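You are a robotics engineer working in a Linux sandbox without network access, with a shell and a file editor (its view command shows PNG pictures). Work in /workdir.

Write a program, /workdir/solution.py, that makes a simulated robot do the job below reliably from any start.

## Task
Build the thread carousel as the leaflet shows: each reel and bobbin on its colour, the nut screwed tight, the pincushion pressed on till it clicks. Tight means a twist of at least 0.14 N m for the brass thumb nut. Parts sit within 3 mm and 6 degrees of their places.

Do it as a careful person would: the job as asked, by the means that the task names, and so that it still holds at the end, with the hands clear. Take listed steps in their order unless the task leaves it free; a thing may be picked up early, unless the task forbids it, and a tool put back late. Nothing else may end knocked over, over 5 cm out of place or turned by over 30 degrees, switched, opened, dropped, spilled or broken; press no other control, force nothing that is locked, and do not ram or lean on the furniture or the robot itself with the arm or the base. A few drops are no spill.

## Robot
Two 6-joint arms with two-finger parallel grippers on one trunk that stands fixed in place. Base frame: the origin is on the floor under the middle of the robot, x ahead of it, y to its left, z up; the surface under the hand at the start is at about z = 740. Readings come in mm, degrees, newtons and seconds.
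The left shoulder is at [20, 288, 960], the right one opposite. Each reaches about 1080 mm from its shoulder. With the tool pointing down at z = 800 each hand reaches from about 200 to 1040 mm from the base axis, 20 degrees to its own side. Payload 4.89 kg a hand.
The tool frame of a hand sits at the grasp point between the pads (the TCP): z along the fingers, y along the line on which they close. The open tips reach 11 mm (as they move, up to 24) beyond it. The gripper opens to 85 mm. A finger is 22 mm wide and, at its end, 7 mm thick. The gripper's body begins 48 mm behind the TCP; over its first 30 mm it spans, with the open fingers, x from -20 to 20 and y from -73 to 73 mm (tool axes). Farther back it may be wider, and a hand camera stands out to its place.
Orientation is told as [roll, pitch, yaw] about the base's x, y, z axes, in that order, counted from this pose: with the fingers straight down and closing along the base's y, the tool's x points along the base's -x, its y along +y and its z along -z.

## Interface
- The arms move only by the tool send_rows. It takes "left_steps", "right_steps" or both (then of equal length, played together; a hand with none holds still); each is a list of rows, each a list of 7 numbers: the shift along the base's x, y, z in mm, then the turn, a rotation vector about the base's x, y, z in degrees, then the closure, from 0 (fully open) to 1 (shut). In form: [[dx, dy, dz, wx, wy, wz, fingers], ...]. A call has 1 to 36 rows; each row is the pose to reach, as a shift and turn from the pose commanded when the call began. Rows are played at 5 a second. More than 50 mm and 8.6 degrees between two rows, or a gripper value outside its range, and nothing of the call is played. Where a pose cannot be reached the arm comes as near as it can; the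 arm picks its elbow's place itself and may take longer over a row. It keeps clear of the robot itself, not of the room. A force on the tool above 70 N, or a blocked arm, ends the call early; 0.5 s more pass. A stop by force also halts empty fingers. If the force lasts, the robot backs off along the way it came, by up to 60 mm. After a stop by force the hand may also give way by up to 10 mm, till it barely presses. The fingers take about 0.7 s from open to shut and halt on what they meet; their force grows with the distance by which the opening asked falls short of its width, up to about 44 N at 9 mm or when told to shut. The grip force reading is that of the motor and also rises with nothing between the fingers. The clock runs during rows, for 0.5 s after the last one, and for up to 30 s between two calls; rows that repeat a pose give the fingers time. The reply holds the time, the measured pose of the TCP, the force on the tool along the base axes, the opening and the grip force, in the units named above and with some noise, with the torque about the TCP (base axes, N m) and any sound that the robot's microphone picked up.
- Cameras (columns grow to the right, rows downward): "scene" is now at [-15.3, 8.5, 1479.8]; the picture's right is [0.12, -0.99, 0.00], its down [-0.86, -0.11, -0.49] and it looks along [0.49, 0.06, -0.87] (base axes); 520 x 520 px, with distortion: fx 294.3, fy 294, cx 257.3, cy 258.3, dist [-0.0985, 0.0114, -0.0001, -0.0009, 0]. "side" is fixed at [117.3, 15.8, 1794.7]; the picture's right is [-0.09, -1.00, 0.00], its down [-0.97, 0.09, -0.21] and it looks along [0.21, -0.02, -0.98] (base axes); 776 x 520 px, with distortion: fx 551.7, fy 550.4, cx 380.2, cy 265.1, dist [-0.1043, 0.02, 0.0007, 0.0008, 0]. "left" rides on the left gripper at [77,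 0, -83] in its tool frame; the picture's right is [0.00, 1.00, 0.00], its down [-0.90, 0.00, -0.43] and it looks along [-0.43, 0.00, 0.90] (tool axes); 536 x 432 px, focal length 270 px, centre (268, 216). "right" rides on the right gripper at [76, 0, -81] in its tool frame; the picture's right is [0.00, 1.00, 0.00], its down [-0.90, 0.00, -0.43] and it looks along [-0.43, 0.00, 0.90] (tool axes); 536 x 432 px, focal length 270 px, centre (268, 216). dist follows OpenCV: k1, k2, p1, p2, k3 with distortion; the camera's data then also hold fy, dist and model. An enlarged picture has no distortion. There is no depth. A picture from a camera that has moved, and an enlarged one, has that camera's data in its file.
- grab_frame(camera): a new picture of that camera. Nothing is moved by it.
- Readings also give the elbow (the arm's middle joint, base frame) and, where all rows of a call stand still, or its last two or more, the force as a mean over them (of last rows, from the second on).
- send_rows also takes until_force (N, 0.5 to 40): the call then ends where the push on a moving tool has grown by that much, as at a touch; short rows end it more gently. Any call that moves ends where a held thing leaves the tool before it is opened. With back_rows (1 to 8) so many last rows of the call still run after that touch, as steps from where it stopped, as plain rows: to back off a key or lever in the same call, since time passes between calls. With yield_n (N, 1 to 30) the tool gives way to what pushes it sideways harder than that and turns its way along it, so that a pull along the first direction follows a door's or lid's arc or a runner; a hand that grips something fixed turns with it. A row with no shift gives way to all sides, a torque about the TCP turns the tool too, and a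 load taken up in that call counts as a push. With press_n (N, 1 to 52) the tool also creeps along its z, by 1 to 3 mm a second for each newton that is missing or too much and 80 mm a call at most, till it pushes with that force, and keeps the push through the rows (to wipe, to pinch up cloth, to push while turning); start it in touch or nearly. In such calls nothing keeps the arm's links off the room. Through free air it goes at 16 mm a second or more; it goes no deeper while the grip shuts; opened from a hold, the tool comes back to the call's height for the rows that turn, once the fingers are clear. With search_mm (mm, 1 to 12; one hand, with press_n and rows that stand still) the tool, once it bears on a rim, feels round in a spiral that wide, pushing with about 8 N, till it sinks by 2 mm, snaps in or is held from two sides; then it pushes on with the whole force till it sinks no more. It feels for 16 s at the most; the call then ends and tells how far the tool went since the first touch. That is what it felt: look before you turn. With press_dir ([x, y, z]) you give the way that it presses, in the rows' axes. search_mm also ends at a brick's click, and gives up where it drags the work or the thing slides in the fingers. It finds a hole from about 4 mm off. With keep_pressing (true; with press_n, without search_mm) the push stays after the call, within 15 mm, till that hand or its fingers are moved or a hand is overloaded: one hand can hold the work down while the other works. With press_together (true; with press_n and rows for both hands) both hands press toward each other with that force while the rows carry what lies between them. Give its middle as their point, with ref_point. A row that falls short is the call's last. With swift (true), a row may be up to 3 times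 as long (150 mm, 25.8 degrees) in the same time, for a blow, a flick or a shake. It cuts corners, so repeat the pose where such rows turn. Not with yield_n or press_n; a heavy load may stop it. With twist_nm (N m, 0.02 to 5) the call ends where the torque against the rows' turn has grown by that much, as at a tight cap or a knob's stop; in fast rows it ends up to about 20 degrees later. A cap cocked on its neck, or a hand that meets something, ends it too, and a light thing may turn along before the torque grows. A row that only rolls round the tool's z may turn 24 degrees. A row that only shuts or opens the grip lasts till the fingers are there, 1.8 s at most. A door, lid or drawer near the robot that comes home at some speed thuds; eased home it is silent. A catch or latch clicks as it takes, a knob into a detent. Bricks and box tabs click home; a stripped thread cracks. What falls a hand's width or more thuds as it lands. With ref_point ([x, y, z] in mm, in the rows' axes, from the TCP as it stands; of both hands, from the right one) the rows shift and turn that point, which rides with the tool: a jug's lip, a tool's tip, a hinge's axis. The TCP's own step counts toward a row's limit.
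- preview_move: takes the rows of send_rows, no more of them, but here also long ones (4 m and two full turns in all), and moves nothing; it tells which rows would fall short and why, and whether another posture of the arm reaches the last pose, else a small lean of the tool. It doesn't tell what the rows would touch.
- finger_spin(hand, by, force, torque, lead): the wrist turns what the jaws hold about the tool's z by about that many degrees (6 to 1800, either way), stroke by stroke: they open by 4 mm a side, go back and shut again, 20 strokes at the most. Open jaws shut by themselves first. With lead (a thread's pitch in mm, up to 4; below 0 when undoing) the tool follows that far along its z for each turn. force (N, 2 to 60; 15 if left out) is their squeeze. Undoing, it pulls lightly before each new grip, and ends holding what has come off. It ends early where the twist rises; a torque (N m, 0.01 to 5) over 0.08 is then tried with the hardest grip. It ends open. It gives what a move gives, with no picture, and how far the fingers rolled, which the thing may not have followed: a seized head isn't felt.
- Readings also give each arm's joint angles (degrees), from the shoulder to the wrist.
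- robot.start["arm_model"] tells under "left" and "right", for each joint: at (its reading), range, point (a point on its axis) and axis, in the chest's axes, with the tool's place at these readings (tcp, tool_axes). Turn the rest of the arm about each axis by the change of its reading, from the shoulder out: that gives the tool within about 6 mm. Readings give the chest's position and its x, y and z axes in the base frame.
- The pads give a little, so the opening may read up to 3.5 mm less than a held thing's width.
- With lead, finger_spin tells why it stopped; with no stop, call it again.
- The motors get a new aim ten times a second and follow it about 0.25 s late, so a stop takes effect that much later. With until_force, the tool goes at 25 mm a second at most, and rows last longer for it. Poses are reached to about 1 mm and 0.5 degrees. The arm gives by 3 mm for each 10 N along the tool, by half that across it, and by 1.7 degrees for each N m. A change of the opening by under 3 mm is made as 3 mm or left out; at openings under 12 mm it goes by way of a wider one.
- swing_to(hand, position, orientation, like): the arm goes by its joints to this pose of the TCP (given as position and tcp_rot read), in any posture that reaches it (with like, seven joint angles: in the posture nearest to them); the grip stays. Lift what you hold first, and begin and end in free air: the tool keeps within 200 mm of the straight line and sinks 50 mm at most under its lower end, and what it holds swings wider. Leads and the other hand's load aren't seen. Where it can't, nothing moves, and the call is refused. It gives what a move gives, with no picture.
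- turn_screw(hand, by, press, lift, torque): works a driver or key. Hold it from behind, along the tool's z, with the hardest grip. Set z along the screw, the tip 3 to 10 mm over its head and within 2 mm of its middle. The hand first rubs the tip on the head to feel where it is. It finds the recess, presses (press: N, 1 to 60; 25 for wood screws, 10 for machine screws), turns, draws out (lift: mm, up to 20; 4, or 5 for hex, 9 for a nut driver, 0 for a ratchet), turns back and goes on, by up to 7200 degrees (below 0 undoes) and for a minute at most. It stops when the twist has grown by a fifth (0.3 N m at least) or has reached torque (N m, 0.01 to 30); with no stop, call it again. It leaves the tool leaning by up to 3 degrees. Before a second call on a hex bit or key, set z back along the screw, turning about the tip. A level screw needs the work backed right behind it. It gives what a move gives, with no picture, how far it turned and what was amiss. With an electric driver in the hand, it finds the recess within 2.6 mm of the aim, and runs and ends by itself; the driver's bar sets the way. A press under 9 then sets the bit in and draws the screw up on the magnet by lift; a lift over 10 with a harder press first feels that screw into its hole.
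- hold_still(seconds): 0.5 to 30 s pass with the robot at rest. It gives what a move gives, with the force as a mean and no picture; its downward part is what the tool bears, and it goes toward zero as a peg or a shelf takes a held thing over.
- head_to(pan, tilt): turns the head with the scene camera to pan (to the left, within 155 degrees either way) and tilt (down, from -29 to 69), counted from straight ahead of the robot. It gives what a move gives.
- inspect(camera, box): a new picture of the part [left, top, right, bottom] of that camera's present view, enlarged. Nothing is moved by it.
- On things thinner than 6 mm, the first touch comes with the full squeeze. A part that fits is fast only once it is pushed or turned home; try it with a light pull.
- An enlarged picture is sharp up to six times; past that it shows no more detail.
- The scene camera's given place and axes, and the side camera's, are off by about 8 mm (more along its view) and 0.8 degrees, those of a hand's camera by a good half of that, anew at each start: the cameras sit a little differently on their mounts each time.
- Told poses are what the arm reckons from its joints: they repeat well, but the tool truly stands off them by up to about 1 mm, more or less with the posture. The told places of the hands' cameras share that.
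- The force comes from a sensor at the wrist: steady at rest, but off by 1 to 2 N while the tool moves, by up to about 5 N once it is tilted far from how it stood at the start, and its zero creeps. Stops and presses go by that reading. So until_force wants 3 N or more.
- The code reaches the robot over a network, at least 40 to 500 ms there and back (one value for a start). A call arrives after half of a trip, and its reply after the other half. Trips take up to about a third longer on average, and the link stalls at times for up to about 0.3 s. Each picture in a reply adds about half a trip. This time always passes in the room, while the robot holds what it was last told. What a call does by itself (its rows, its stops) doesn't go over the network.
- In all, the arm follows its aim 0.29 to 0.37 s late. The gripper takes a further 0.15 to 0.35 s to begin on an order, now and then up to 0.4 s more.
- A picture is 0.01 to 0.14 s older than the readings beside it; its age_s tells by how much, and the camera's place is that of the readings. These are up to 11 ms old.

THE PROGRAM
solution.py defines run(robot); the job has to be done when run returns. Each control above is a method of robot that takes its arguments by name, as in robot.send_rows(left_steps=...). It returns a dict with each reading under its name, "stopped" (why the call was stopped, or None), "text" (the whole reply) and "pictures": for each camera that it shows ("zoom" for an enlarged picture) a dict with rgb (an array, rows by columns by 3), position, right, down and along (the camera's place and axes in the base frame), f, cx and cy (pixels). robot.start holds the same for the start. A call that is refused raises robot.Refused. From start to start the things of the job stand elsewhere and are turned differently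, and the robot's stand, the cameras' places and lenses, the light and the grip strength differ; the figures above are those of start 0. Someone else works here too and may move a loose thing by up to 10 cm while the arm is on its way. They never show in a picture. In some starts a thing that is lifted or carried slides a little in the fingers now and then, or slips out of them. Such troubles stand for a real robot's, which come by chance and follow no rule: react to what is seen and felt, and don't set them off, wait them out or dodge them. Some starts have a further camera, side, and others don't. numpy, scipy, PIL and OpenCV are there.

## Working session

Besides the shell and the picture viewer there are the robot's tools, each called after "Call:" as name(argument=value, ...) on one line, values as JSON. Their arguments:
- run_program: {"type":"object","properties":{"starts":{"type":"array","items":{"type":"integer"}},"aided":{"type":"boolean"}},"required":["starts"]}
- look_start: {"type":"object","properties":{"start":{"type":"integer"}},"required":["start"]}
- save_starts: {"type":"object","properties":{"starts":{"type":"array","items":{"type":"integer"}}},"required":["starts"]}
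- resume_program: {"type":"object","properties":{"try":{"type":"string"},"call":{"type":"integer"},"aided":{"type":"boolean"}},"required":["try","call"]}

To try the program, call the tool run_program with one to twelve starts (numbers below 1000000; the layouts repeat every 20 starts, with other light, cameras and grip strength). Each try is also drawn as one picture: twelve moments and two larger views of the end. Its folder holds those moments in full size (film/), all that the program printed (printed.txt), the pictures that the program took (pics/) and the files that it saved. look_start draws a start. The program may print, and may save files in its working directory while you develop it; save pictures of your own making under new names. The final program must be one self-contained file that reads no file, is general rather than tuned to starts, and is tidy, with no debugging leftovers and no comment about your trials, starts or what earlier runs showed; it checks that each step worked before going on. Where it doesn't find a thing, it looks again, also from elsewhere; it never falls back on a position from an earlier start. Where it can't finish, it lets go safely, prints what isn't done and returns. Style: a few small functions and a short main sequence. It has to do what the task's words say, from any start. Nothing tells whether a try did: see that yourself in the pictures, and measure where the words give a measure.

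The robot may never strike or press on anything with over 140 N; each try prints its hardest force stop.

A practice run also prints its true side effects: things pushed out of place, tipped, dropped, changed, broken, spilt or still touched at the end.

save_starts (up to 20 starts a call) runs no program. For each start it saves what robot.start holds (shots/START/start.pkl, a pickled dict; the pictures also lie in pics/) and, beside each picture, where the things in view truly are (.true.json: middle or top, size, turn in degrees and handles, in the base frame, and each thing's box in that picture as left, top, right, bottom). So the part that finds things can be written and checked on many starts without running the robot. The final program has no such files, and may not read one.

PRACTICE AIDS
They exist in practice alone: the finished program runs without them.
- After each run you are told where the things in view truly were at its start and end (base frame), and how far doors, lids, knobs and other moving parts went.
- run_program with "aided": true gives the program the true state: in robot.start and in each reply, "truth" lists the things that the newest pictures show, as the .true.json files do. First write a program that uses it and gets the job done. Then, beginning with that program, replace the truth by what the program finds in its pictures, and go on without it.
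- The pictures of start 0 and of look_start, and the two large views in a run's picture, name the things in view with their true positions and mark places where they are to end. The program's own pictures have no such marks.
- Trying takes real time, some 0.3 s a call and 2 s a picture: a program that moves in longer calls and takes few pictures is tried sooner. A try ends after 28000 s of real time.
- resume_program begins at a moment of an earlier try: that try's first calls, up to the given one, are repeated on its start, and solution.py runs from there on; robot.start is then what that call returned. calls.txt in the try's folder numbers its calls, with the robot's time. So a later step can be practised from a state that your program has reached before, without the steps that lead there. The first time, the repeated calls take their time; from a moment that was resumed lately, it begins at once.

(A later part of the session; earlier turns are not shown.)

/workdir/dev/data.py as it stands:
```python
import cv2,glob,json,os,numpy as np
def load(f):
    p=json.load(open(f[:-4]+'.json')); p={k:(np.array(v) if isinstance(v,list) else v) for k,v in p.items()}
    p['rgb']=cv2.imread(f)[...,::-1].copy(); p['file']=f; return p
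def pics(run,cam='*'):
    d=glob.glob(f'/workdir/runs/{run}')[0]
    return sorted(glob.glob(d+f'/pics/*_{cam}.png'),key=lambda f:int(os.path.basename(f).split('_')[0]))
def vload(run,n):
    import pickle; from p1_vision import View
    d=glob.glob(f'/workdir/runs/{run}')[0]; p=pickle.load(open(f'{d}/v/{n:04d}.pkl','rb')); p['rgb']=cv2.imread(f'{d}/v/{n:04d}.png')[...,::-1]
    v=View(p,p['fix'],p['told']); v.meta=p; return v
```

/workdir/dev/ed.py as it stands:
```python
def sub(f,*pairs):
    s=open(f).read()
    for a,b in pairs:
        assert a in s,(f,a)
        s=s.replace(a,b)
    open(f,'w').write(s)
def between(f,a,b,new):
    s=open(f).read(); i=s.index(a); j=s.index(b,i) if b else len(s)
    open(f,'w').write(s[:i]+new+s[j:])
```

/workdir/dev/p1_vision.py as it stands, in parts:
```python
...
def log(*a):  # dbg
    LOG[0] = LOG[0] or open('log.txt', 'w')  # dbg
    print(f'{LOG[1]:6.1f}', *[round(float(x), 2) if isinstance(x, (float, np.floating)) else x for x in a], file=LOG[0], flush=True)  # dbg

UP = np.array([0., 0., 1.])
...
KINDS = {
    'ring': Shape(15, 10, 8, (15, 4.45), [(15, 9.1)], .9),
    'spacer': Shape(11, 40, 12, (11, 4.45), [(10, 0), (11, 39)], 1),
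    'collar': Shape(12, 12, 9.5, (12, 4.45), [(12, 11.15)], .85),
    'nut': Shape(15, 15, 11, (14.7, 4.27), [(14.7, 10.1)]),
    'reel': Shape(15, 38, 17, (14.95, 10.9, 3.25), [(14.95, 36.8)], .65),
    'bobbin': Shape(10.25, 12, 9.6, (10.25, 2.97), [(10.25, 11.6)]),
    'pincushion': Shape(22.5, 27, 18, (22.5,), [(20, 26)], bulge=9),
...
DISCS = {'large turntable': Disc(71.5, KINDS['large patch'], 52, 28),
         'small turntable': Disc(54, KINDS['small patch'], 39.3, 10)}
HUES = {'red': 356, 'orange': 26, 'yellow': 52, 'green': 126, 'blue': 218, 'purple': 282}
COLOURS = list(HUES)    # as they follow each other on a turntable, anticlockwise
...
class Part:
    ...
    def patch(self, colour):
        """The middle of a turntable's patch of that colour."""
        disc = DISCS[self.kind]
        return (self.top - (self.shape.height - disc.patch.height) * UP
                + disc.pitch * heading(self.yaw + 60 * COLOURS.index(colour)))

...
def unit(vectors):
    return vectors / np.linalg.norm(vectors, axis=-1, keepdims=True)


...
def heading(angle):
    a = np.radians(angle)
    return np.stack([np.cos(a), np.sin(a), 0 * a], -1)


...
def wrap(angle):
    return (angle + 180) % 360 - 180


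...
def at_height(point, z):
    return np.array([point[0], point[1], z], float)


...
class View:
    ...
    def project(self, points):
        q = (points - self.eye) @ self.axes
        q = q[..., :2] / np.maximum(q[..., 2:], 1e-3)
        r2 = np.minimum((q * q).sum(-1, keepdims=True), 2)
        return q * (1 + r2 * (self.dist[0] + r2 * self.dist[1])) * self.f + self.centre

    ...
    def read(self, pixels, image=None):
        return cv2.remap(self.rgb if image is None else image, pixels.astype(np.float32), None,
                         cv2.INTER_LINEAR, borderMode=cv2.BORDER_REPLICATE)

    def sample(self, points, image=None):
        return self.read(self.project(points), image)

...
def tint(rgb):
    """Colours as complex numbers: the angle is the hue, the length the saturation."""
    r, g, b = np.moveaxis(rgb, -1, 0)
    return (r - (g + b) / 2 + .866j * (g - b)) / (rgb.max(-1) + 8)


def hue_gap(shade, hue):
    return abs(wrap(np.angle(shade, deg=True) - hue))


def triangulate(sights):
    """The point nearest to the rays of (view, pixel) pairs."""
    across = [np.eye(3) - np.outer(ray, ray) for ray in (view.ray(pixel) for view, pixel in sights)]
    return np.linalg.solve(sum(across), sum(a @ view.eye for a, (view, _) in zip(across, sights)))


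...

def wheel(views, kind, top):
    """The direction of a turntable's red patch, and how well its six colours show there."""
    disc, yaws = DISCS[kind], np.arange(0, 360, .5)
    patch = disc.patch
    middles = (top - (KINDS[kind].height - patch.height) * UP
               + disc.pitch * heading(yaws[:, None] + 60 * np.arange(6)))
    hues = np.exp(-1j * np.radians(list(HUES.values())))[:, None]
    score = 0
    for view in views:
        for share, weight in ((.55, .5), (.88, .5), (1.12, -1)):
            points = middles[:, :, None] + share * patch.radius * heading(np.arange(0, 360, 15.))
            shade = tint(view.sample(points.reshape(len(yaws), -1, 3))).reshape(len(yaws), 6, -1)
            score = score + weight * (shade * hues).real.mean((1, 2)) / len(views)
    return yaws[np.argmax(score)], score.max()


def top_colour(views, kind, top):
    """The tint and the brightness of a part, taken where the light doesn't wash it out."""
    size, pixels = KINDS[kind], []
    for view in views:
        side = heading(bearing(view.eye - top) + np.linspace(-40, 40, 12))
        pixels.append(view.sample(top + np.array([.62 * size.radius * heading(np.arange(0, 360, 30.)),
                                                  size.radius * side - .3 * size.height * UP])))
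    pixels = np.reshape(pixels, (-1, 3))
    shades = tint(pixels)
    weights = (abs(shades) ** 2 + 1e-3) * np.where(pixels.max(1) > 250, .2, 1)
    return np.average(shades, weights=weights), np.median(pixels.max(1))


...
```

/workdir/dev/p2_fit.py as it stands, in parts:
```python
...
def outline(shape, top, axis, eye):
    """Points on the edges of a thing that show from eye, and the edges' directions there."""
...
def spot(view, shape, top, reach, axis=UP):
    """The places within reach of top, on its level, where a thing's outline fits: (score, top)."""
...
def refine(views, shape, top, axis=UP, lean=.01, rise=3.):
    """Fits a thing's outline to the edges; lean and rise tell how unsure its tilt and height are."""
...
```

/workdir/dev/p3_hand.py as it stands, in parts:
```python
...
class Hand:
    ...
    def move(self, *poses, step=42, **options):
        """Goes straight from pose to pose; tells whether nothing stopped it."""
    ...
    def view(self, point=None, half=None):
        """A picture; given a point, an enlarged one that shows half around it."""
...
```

```bash
cd /workdir/dev && python3 - <<'E'
from ed import *
sub('p1_vision.py',
("""def triangulate(sights):""",'''def likeness(shade, colour):
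    """How much a tint looks like one of the six colours, from 0 to 1."""
    spread = 14 if colour in ('orange', 'yellow') else 17 if colour == 'red' else 35
    return np.exp(-(hue_gap(shade, HUES[colour]) / spread) ** 2) * np.minimum(abs(shade) / .25, 1)


def triangulate(sights):'''))
between('p1_vision.py','def wheel(','def top_colour','''def wheel(views, kind, top):
    """The direction of a turntable's red patch, and how well its six colours show there."""
    disc, yaws, score = DISCS[kind], np.arange(0, 360, .5), 0
    for turn, colour in enumerate(COLOURS):
        middles = (top - (KINDS[kind].height - disc.patch.height) * UP
                   + disc.pitch * heading(yaws[:, None] + 60 * turn))
        for share, weight in ((.55, .5), (.88, .5), (1.12, -1)):
            points = middles + share * disc.patch.radius * heading(np.arange(0, 360, 15.))
            score += weight / 6 * np.mean([likeness(tint(view.sample(points)), colour) for view in views], (0, 2))
    global WS; WS = score  # dbg
    return yaws[np.argmax(score)], score.max()


''')
E
cat > t16.py <<'E'
from data import *; from p5_steps import *; import p1_vision, re
for run in ('016_start10','016_start1','016_start5','016_start8'):
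    txt=open(f'/workdir/runs/{run}/log.txt').read(); tip=None; kind='large turntable'; res=[]
    for l in txt.split('\n'):
        m=re.search(r'tip fit \[(.*?)\]',l)
        if m: tip=np.array(m[1].split(),float)
        if 'STEP the small' in l: kind='small turntable'
        m=re.search(r'pic (\d+)',l)
        if m: pic=int(m[1])
        m=re.search(r'wheel ([-\d.]+)',l)
        if m:
            y,s=wheel([vload(run,pic)],kind,at_height(tip,796 if 'large' in kind else 872)); W=p1_vision.WS
            res.append(f'{kind[0]}{wrap(y-float(m[1])):+.1f} {s:.2f}/{W[abs(wrap(np.arange(0,360,.5)-y))>25].max():.2f}')
    print(run,' | '.join(res))
E
python3 t16.py
```

```text
016_start10 l-0.5 0.62/0.04 | l-1.0 0.63/0.04 | l-1.8 0.64/0.04 | l-1.2 0.49/0.05 | l-0.1 0.36/0.04
016_start1 l-0.5 0.63/0.08 | l-1.0 0.69/0.04 | l-0.0 0.62/0.05 | l+0.2 0.57/0.05 | l-0.2 0.52/0.05 | l+0.4 0.42/0.05
016_start5 l-0.5 0.65/0.08 | l-0.7 0.67/0.03 | l+1.5 0.64/0.04 | l+1.1 0.63/0.04 | l+1.3 0.52/0.05 | l-0.2 0.46/0.04 | s-0.5 0.44/0.05 | s-1.0 0.44/0.05 | s-1.0 0.43/0.05 | s+0.5 0.43/0.05 | s-0.5 0.44/0.05 | s-0.9 0.39/0.04 | s-0.2 0.45/0.05 | s+1.3 0.46/0.05 | s+0.5 0.68/0.05 | s+0.8 0.49/0.06
016_start8 l+0.5 0.67/0.06 | l+0.4 0.70/0.04 | l+0.6 0.64/0.04 | l+0.3 0.61/0.05 | l-1.5 0.53/0.05 | l-1.4 0.43/0.05 | s+0.0 0.51/0.05 | s+0.2 0.71/0.05 | s+0.2 0.65/0.05 | s+0.4 0.70/0.05 | s-0.5 0.58/0.05 | s-1.2 0.49/0.08
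```

```bash
cd /workdir/dev && cat > t17.py <<'E'
from data import *; from p5_steps import *; import p1_vision, re, sys
RUNS=['016_start10','016_start1','016_start5','016_start8']
def first_holds(kind,runs=RUNS):
    for run in runs:
        txt=open(f'/workdir/runs/{run}/log.txt').read()
        for m in re.finditer(r'fit \[.*\n(?:.*move.*\n){4}.*pic (\d+)\n.*?hold '+kind,txt):
            yield run,vload(run,int(m[1]))
def test(kind,sh,runs=RUNS):
    out=[]
    for run,v in first_holds(kind,runs):
        me=v.meta; T=me['tool']; t=me['tcp']+T@me['hold'][0]; ax=T@me['hold'][1]
        s,p=spot(v,sh,t,10,ax)[0]; g=refine([v],sh,p,ax,lean=6)
        out.append([*(T.T@(g.top-t))[[0,2]],np.degrees(T.T@(g.axis-ax))[0],(T.T@(g.top-t-sh.height*(g.axis-ax)))[0],s,g.support])
    out=np.array(out); print(kind,sh[3:],len(out),'\n   [x z tilt bx s sup] mean',out.mean(0),'sd',out.std(0))
if __name__=='__main__':
  for k in KINDS:
    if 'patch' not in k: test(k,KINDS[k])
  b=KINDS['bobbin']
  for arcs in ([(10.25,1.2),(10.25,12)],[(10.25,1.2),(10.25,10.8)],[(10.25,1.2),(10.25,10.8),(10.25,12)],[(10.25,12)],[(10.25,10.8)],[(10.25,1.2),(10.25,11.4)]): test('bobbin',b._replace(arcs=arcs))
E
python3 t17.py
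```

```text
ring ((15, 4.45), [(15, 9.1)], 0.9, 0) 7 
   [x z tilt bx s sup] mean [ 0.07 -0.24  0.16  0.04  0.63  0.9 ] sd [0.21 0.89 0.59 0.14 0.09 0.07]
spacer ((11, 4.45), [(10, 0), (11, 39)], 1, 0) 3 
   [x z tilt bx s sup] mean [-0.55  0.43 -0.05 -0.52  0.67  0.97] sd [0.23 0.36 0.07 0.24 0.05 0.  ]
collar ((12, 4.45), [(12, 11.15)], 0.85, 0) 1 
   [x z tilt bx s sup] mean [-0.25  0.52  0.6  -0.38  0.66  0.96] sd [0. 0. 0. 0. 0. 0.]
nut ((14.7, 4.27), [(14.7, 10.1)], 0, 0) 1 
   [x z tilt bx s sup] mean [ 0.21 -0.28  0.45  0.09  0.45  0.69] sd [0. 0. 0. 0. 0. 0.]
reel ((14.95, 10.9, 3.25), [(14.95, 36.8)], 0.65, 0) 26 
   [x z tilt bx s sup] mean [ 0.02  0.08 -0.24  0.18  0.67  0.96] sd [0.21 0.37 0.18 0.25 0.04 0.03]
bobbin ((10.25, 2.97), [(10.25, 11.6)], 0, 0) 15 
   [x z tilt bx s sup] mean [-0.23  0.25 -0.07 -0.21  0.64  0.93] sd [0.49 0.56 0.66 0.62 0.03 0.03]
pincushion ((22.5,), [(20, 26)], 0, 9) 2 
   [x z tilt bx s sup] mean [ 0.19  0.24  2.44 -0.96  0.55  0.66] sd [0.51 0.85 0.49 0.74 0.03 0.01]
large turntable ((12.3, 4.3), [(72, 21)], 0, 0) 4 
   [x z tilt bx s sup] mean [ 0.47 -0.3   0.05  0.44  0.59  0.8 ] sd [0.08 0.08 0.04 0.09 0.03 0.03]
small turntable ((10.6, 4.3), [(54, 20)], 0, 0) 2 
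   [x z tilt bx s sup] mean [ 0.33 -0.11  0.7   0.02  0.53  0.62] sd [0.16 0.02 0.07 0.13 0.01 0.01]
bobbin ((10.25, 2.97), [(10.25, 1.2), (10.25, 12)], 0, 0) 15 
   [x z tilt bx s sup] mean [-0.67  0.81  0.36 -0.74  0.59  0.9 ] sd [0.26 0.23 0.38 0.31 0.03 0.03]
bobbin ((10.25, 2.97), [(10.25, 1.2), (10.25, 10.8)], 0, 0) 15 
   [x z tilt bx s sup] mean [-0.41  0.47  0.02 -0.41  0.62  0.91] sd [0.4  0.6  0.4  0.47 0.03 0.03]
bobbin ((10.25, 2.97), [(10.25, 1.2), (10.25, 10.8), (10.25, 12)], 0, 0) 15 
   [x z tilt bx s sup] mean [-0.56  0.66  0.22 -0.6   0.61  0.9 ] sd [0.28 0.28 0.08 0.29 0.02 0.02]
bobbin ((10.25, 2.97), [(10.25, 12)], 0, 0) 15 
   [x z tilt bx s sup] mean [-0.65  0.82  0.52 -0.76  0.62  0.93] sd [0.26 0.23 0.35 0.31 0.03 0.03]
bobbin ((10.25, 2.97), [(10.25, 10.8)], 0, 0) 15 
   [x z tilt bx s sup] mean [-0.1   0.09 -0.18 -0.06  0.66  0.94] sd [0.66 0.97 0.81 0.82 0.03 0.02]
bobbin ((10.25, 2.97), [(10.25, 1.2), (10.25, 11.4)], 0, 0) 15 
   [x z tilt bx s sup] mean [-0.41  0.46  0.02 -0.42  0.62  0.9 ] sd [0.67 0.98 1.02 0.87 0.03 0.03]
```

```bash
cd /workdir/dev && cat > t18.py <<'E'
from data import *; from p5_steps import *; import p1_vision, re, sys
RUNS=['016_start5','016_start8']
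def holds(kind):
    for run in RUNS:
        txt=open(f'/workdir/runs/{run}/log.txt').read()
        for seg in txt.split('FETCH')[1:]:
            pics=[int(n) for n in re.findall(r'pic (\d+)\n.*?hold '+kind,seg)]
            if len(pics)>1: yield vload(run,pics[0]),vload(run,pics[1])
H=list(holds('bobbin'))
def test(sh):
    out=[]
    for a,b in H:
        row=[]
        for v in (a,b):
            me=v.meta; T=me['tool']; t=me['tcp']+T@a.meta['hold'][0]; ax=T@a.meta['hold'][1]
            s,p=spot(v,sh,t,10,ax)[0]; g=refine([v],sh,p,ax,lean=6)
            row+=[(T.T@(g.top-t))[2],np.degrees(T.T@(g.axis-ax))[0],(T.T@(g.top-t-sh.height*(g.axis-ax)))[0],s]
        out.append(row)
    out=np.array(out); print(sh[3:5],len(out),'\n   [z tilt bx s]x2 mean',out.mean(0),'sd',out.std(0))
b=KINDS['bobbin']
test(b)
for R in (10.25,10.15):
  for ds in ((1.2,10.8,12),(10.8,12),(11,),(1.1,10.9,12),(11.2,)): test(b._replace(circles=(R,2.97),arcs=[(R,d) for d in ds]))
E
python3 t18.py
```

```text
((10.25, 2.97), [(10.25, 11.6)]) 12 
   [z tilt bx s]x2 mean [ 0.29  0.02 -0.31  0.65  1.32  1.55 -1.45  0.61] sd [0.53 0.75 0.61 0.02 0.55 0.83 0.62 0.03]
((10.25, 2.97), [(10.25, 1.2), (10.25, 10.8), (10.25, 12)]) 12 
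   [z tilt bx s]x2 mean [ 0.67  0.22 -0.66  0.62  0.55  0.21 -0.57  0.57] sd [0.31 0.09 0.29 0.02 0.29 0.09 0.3  0.04]
((10.25, 2.97), [(10.25, 10.8), (10.25, 12)]) 12 
   [z tilt bx s]x2 mean [ 0.67  0.38 -0.67  0.65  0.56  0.38 -0.59  0.6 ] sd [0.31 0.1  0.29 0.02 0.28 0.08 0.3  0.03]
((10.25, 2.97), [(10.25, 11)]) 12 
   [z tilt bx s]x2 mean [ 0.05 -0.21 -0.09  0.67  0.85  0.68 -0.87  0.64] sd [1.04 1.01 0.94 0.02 0.27 0.08 0.3  0.04]
((10.25, 2.97), [(10.25, 1.1), (10.25, 10.9), (10.25, 12)]) 12 
   [z tilt bx s]x2 mean [ 0.77  0.41 -0.76  0.62  0.67  0.42 -0.69  0.56] sd [0.29 0.08 0.28 0.03 0.28 0.05 0.3  0.04]
((10.25, 2.97), [(10.25, 11.2)]) 12 
   [z tilt bx s]x2 mean [ 0.24 -0.04 -0.27  0.67  1.16  1.03 -1.19  0.63] sd [0.96 0.99 0.88 0.02 0.26 0.11 0.31 0.04]
((10.15, 2.97), [(10.15, 1.2), (10.15, 10.8), (10.15, 12)]) 12 
   [z tilt bx s]x2 mean [-0.08  0.39 -0.13  0.63 -0.18  0.4  -0.06  0.58] sd [0.29 0.08 0.27 0.03 0.28 0.08 0.28 0.04]
((10.15, 2.97), [(10.15, 10.8), (10.15, 12)]) 12 
   [z tilt bx s]x2 mean [-0.09  0.49 -0.13  0.66 -0.19  0.51 -0.06  0.61] sd [0.29 0.08 0.26 0.02 0.28 0.05 0.27 0.03]
((10.15, 2.97), [(10.15, 11)]) 12 
   [z tilt bx s]x2 mean [-0.56  0.05  0.32  0.67  0.08  0.82 -0.34  0.66] sd [0.94 0.85 0.81 0.03 0.27 0.08 0.27 0.04]
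((10.15, 2.97), [(10.15, 1.1), (10.15, 10.9), (10.15, 12)]) 12 
   [z tilt bx s]x2 mean [ 0.    0.58 -0.22  0.63 -0.08  0.61 -0.17  0.58] sd [0.28 0.09 0.26 0.03 0.28 0.05 0.27 0.04]
((10.15, 2.97), [(10.15, 11.2)]) 12 
   [z tilt bx s]x2 mean [-0.5   0.12  0.25  0.68  0.39  1.22 -0.65  0.64] sd [0.93 1.01 0.86 0.03 0.28 0.12 0.28 0.04]
```

```bash
cd /workdir/dev && sed -i "s/'bobbin': Shape(10.25, 12, 9.6, (10.25, 2.97), \[(10.25, 11.6)\]),/'bobbin': Shape(10.25, 12, 9.6, (10.15, 2.97), [(10.15, 10.8), (10.15, 12)]),/" p1_vision.py && grep -n "'bobbin': Sh" p1_vision.py && grep -B1 "hold pincushion" ../runs/01[56]*/log.txt | cut -c1-170; cat > t19.py <<'E'
from data import *; from p5_steps import *; import re
def draw(v,sh,top,ax=UP):
    im=cv2.resize(v.rgb[...,::-1].astype(np.uint8),None,fx=1.5,fy=1.5,interpolation=cv2.INTER_CUBIC)
    for p in v.project(outline(sh,top,ax,v.eye)[0]): cv2.circle(im,tuple(np.round((p+.5)*1.5-.5).astype(int).tolist()),1,(0,255,0),-1)
    return im
if __name__=='__main__':
  ims=[]; sh=KINDS['pincushion']
  for run in ('016_start8','016_start5'):
    txt=open(f'/workdir/runs/{run}/log.txt').read()
    pics=[int(n) for n in re.findall(r'pic (\d+)\n.*?hold pincushion',txt)]; a=vload(run,pics[0])
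    for n in pics[:2]:
        v=vload(run,n); T=v.meta['tool']; ims.append(draw(v,sh,v.meta['tcp']+T@a.meta['hold'][0],T@a.meta['hold'][1]))
  cv2.imwrite('/tmp/a.png',np.vstack([np.hstack(ims[:2]),np.hstack(ims[2:])]))
E
python3 t19.py
```

```text
39:    'bobbin': Shape(10.25, 12, 9.6, (10.15, 2.97), [(10.15, 10.8), (10.15, 12)]),
../runs/015_start0/log.txt-1048.0    pic 528
../runs/015_start0/log.txt:1048.0    hold pincushion 0.54 [-0.13  0.14  5.14] moved [0.1  0.52 1.15] [2.42 0.75 0.06] [-0.57  2.47] 0.69
--
../runs/015_start0/log.txt-1057.2    pic 535
../runs/015_start0/log.txt:1057.2    hold pincushion 0.61 [0.14 0.06 5.13] moved [ 0.27 -0.08 -0.01] [ 0.61 -0.21  0.03] [0.07 0.77] 0.7
--
../runs/015_start0/log.txt-1075.5    pic 548
../runs/015_start0/log.txt:1075.5    hold pincushion 0.36 [ 4.04 -4.81  5.79] moved [ 3.9  -4.87  0.66] [3.09 1.37 0.28] [-0.02  3.48] 0.33
../runs/015_start0/log.txt:1075.5    hold pincushion 0.44 [-5.48 -2.26  6.22] moved [-5.63 -2.32  1.09] [-29.3    0.77   6.26] [ 15.39 -24.58] 0.43
--
../runs/016_start5/log.txt-1227.9    pic 646
../runs/016_start5/log.txt:1227.9    hold pincushion 0.58 [-0.88  0.06  5.69] moved [-0.32 -0.17  1.09] [2.93 0.43 0.09] [-1.48  2.59] 0.64
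--
../runs/016_start5/log.txt-1235.7    pic 653
../runs/016_start5/log.txt:1235.7    hold pincushion 0.59 [-0.86 -0.04  5.73] moved [ 0.01 -0.1   0.05] [-0.09  0.18 -0.  ] [0.73 0.35] 0.7
--
../runs/016_start8/log.txt- 993.9    pic 539
../runs/016_start8/log.txt: 993.9    hold pincushion 0.51 [ 0.73 -0.13  3.73] moved [ 0.7  -0.25 -0.6 ] [ 1.95 -0.3   0.04] [-1.6   1.56] 0.67
--
../runs/016_start8/log.txt-1002.1    pic 546
../runs/016_start8/log.txt:1002.1    hold pincushion 0.45 [0.17 0.11 5.38] moved [-0.56  0.24  1.65] [0.54 1.09 0.02] [0.12 0.76] 0.62
--
../runs/016_start8/log.txt-1008.5    pic 551
../runs/016_start8/log.txt:1008.5    hold pincushion 0.56 [0.26 0.15 5.39] moved [0.09 0.04 0.01] [1.66 0.03 0.1 ] [-0.11  1.62] 0.63
--
../runs/016_start8/log.txt-1014.5    pic 556
../runs/016_start8/log.txt:1014.5    hold pincushion 0.57 [0.37 0.16 5.12] moved [ 0.11  0.02 -0.27] [-0.08 -0.13 -0.01] [0.62 0.1 ] 0.63
```

View /tmp/a.png

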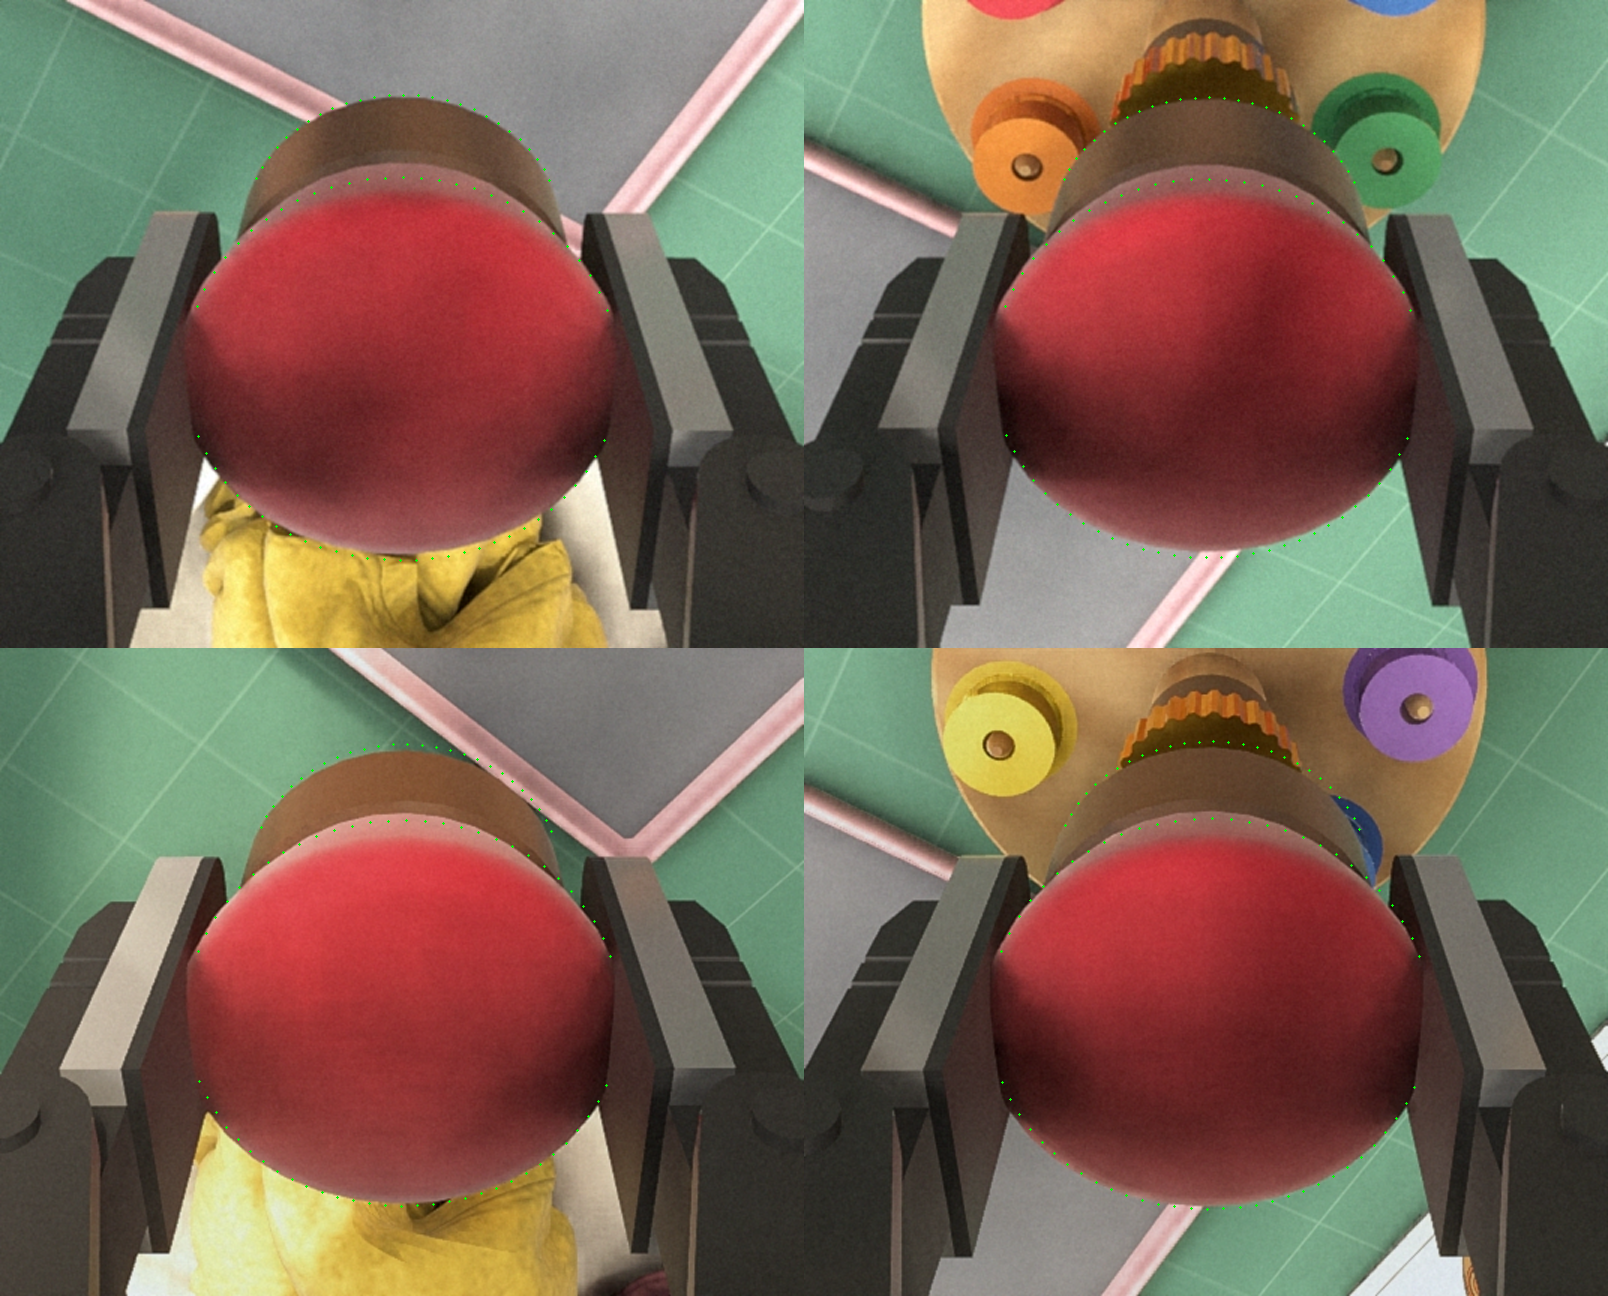

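```bash
cd /workdir/dev && cat > t20.py <<'E'
from data import *; from p5_steps import *; import re, itertools
S=[]
for run in ('016_start8','016_start5','015_start0'):
    txt=open(f'/workdir/runs/{run}/log.txt').read()
    pics=[int(n) for n in re.findall(r'pic (\d+)\n.*?hold pincushion',txt)][:3 if '8' in run[-1] else 2]
    m=re.search(r'pic (\d+)\n.*?spot.*\n.*fit \[(.*?)\].*\n(?:.*move.*\n){4}.*pic (\d+)\n.*?hold pincushion',txt)
    a=vload(run,pics[0]); c=vload(run,int(m[1])); top=np.array(m[2].split(),float)
    S.append((c,top,a,[vload(run,n) for n in pics]))
def test(sh):
    out=[];zs=[]
    for c,top,a,vs in S:
        f=refine([c],sh,spot(c,sh,top,6)[0][1],rise=1.5); dz=(f.top[2]-27-740+2.5)%5-2.5; zs.append(dz)
        ray=unit(f.top-c.eye); true=f.top-ray*dz/ray[2]
        h=a.meta['hold'][0]+c.meta['tool'].T@(true-top)
        for v in vs:
            T=v.meta['tool']; t=v.meta['tcp']+T@h; ax=T@a.meta['hold'][1]
            s,p=spot(v,sh,t,10,ax)[0]; g=refine([v],sh,p,ax,lean=6); g=refine([v],sh,spot(v,sh,g.top,10,g.axis)[0][1],g.axis,lean=6)
            out.append([(T.T@(g.top-t))[2],np.degrees(T.T@(g.axis-ax))[0],(T.T@(g.top-t-sh.height*(g.axis-ax)))[0],s,g.support])
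    out=np.array(out); print(sh[3:],'dz %.2f'%np.mean(zs),'[z tilt bx s sup]',out.mean(0),'sd',out.std(0)[:3])
b=KINDS['pincushion']; test(b)
for bu,(r,d),ch in itertools.product((11,13,15),((20,26),(20,25),(19.5,26.5)),(0,)): test(b._replace(bulge=bu,arcs=[(r,d)],chamfer=ch))
E
python3 t20.py
```

```text
Traceback (most recent call last):
  File "/workdir/dev/t20.py", line 7, in <module>
    a=vload(run,pics[0]); c=vload(run,int(m[1])); top=np.array(m[2].split(),float)
                                          ~^^^
TypeError: 'NoneType' object is not subscriptable
```

```bash
cd /workdir/dev && python3 - <<'E'
from ed import *
sub('t20.py',("""    m=re.search(r'pic (\\d+)\\n.*?spot.*\\n.*fit \\[(.*?)\\].*\\n(?:.*move.*\\n){4}.*pic (\\d+)\\n.*?hold pincushion',txt)""",
"""    m=[None,*re.findall(r'pic (\\d+)\\n.*?spot.*\\n.*fit \\[(.*?)\\]',txt[:txt.index('hold pincushion')])[-1]]"""))
E
python3 t20.py
```

```text
((22.5,), [(20, 26)], 0, 9) dz -0.05 [z tilt bx s sup] [ 1.41  3.32 -1.68  0.5   0.63] sd [0.26 0.71 0.17]
((22.5,), [(20, 26)], 0, 11) dz -1.13 [z tilt bx s sup] [ 1.59  1.12 -0.75  0.42  0.58] sd [1.03 2.47 1.93]
((22.5,), [(20, 25)], 0, 11) dz -0.83 [z tilt bx s sup] [ 1.82  1.93 -1.49  0.45  0.66] sd [0.65 0.58 0.39]
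((22.5,), [(19.5, 26.5)], 0, 11) dz -0.74 [z tilt bx s sup] [ 2.31  2.47 -2.    0.45  0.58] sd [0.54 0.56 0.3 ]
((22.5,), [(20, 26)], 0, 13) dz -0.43 [z tilt bx s sup] [ 2.18  0.86 -0.89  0.38  0.61] sd [1.46 4.01 2.83]
((22.5,), [(20, 25)], 0, 13) dz -0.20 [z tilt bx s sup] [ 1.79 -1.27  0.41  0.4   0.61] sd [1.9  4.26 3.36]
((22.5,), [(19.5, 26.5)], 0, 13) dz 0.10 [z tilt bx s sup] [ 2.06 -1.27  0.1   0.4   0.6 ] sd [1.94 5.   3.29]
((22.5,), [(20, 26)], 0, 15) dz -0.18 [z tilt bx s sup] [ 1.18  2.43 -1.3   0.37  0.61] sd [0.6  0.4  0.39]
((22.5,), [(20, 25)], 0, 15) dz -0.16 [z tilt bx s sup] [ 0.79  1.3  -0.73  0.39  0.62] sd [0.65 0.42 0.34]
((22.5,), [(19.5, 26.5)], 0, 15) dz 0.25 [z tilt bx s sup] [ 1.37  1.73 -1.18  0.39  0.57] sd [0.8  0.44 0.32]
```

```bash
cd /workdir/dev && sed -i '$d' t20.py && cat >> t20.py <<'E'
for bu,(r,d),ch in itertools.product((8,9,10),((20,26),(20,25.3),(20,26.7)),(.8,1.5,2.2)): test(b._replace(bulge=bu,arcs=[(r,d)],chamfer=ch))
E
python3 t20.py
```

```text
((22.5,), [(20, 26)], 0, 9) dz -0.05 [z tilt bx s sup] [ 1.41  3.32 -1.68  0.5   0.63] sd [0.26 0.71 0.17]
((22.5,), [(20, 26)], 0.8, 8) dz 1.27 [z tilt bx s sup] [-0.44  0.88  0.11  0.57  0.72] sd [0.19 0.43 0.19]
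((22.5,), [(20, 26)], 1.5, 8) dz 2.34 [z tilt bx s sup] [-1.45  0.32  0.97  0.55  0.75] sd [0.23 0.52 0.19]
((22.5,), [(20, 26)], 2.2, 8) dz -2.13 [z tilt bx s sup] [ 2.36  1.44 -1.11  0.41  0.73] sd [0.23 1.52 0.31]
((22.5,), [(20, 25.3)], 0.8, 8) dz 1.69 [z tilt bx s sup] [-0.74  0.34  0.54  0.58  0.74] sd [0.24 0.53 0.2 ]
((22.5,), [(20, 25.3)], 1.5, 8) dz 0.71 [z tilt bx s sup] [-0.62 -0.31  0.89  0.49  0.76] sd [2.21 1.24 1.39]
((22.5,), [(20, 25.3)], 2.2, 8) dz -2.15 [z tilt bx s sup] [ 1.95  1.26 -0.59  0.41  0.72] sd [0.26 1.48 0.3 ]
((22.5,), [(20, 26.7)], 0.8, 8) dz 1.00 [z tilt bx s sup] [-0.21  1.69 -0.34  0.56  0.69] sd [0.3  0.56 0.3 ]
((22.5,), [(20, 26.7)], 1.5, 8) dz 1.93 [z tilt bx s sup] [-1.19  0.94  0.55  0.56  0.71] sd [0.23 0.42 0.2 ]
((22.5,), [(20, 26.7)], 2.2, 8) dz -2.04 [z tilt bx s sup] [ 1.75  0.09 -0.26  0.4   0.69] sd [1.5  2.14 2.15]
((22.5,), [(20, 26)], 0.8, 9) dz 0.75 [z tilt bx s sup] [ 0.19  1.72 -0.44  0.57  0.68] sd [0.2  0.93 0.26]
((22.5,), [(20, 26)], 1.5, 9) dz 1.77 [z tilt bx s sup] [-0.79  1.21  0.4   0.57  0.7 ] sd [0.22 1.06 0.2 ]
((22.5,), [(20, 26)], 2.2, 9) dz 2.27 [z tilt bx s sup] [-1.87  0.81  1.4   0.54  0.7 ] sd [0.23 1.16 0.19]
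((22.5,), [(20, 25.3)], 0.8, 9) dz 1.14 [z tilt bx s sup] [-0.09  1.18 -0.01  0.59  0.7 ] sd [0.22 1.07 0.21]
((22.5,), [(20, 25.3)], 1.5, 9) dz 1.85 [z tilt bx s sup] [-1.17  0.46  1.    0.57  0.7 ] sd [0.23 1.18 0.23]
((22.5,), [(20, 25.3)], 2.2, 9) dz 2.23 [z tilt bx s sup] [-2.45 -0.12  2.18  0.54  0.72] sd [0.19 1.55 0.28]
((22.5,), [(20, 26.7)], 0.8, 9) dz 0.43 [z tilt bx s sup] [ 0.65  2.96 -1.06  0.54  0.64] sd [0.21 1.02 0.2 ]
((22.5,), [(20, 26.7)], 1.5, 9) dz 1.39 [z tilt bx s sup] [-0.52  1.61  0.01  0.56  0.67] sd [0.18 0.78 0.22]
((22.5,), [(20, 26.7)], 2.2, 9) dz 0.73 [z tilt bx s sup] [-0.61  0.49  0.7   0.49  0.68] sd [1.72 1.65 1.24]
((22.5,), [(20, 26)], 0.8, 10) dz 0.21 [z tilt bx s sup] [ 0.84  2.3  -0.96  0.55  0.67] sd [0.26 0.75 0.23]
((22.5,), [(20, 26)], 1.5, 10) dz 1.23 [z tilt bx s sup] [-0.24  1.71 -0.06  0.58  0.69] sd [0.26 0.34 0.17]
((22.5,), [(20, 26)], 2.2, 10) dz 1.69 [z tilt bx s sup] [-1.21  1.26  0.89  0.58  0.68] sd [0.23 0.54 0.17]
((22.5,), [(20, 25.3)], 0.8, 10) dz 0.60 [z tilt bx s sup] [ 0.46  1.7  -0.48  0.58  0.69] sd [0.27 0.34 0.17]
((22.5,), [(20, 25.3)], 1.5, 10) dz 1.14 [z tilt bx s sup] [-0.51  1.26  0.45  0.6   0.68] sd [0.23 0.54 0.19]
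((22.5,), [(20, 25.3)], 2.2, 10) dz 1.63 [z tilt bx s sup] [-1.63  0.32  1.57  0.58  0.68] sd [0.22 1.27 0.26]
((22.5,), [(20, 26.7)], 0.8, 10) dz -0.12 [z tilt bx s sup] [ 1.1   3.27 -1.45  0.52  0.63] sd [0.47 0.58 0.29]
((22.5,), [(20, 26.7)], 1.5, 10) dz 0.85 [z tilt bx s sup] [ 0.16  2.3  -0.54  0.57  0.66] sd [0.25 0.75 0.22]
((22.5,), [(20, 26.7)], 2.2, 10) dz 1.80 [z tilt bx s sup] [-0.94  1.7   0.38  0.57  0.69] sd [0.26 0.34 0.16]
```

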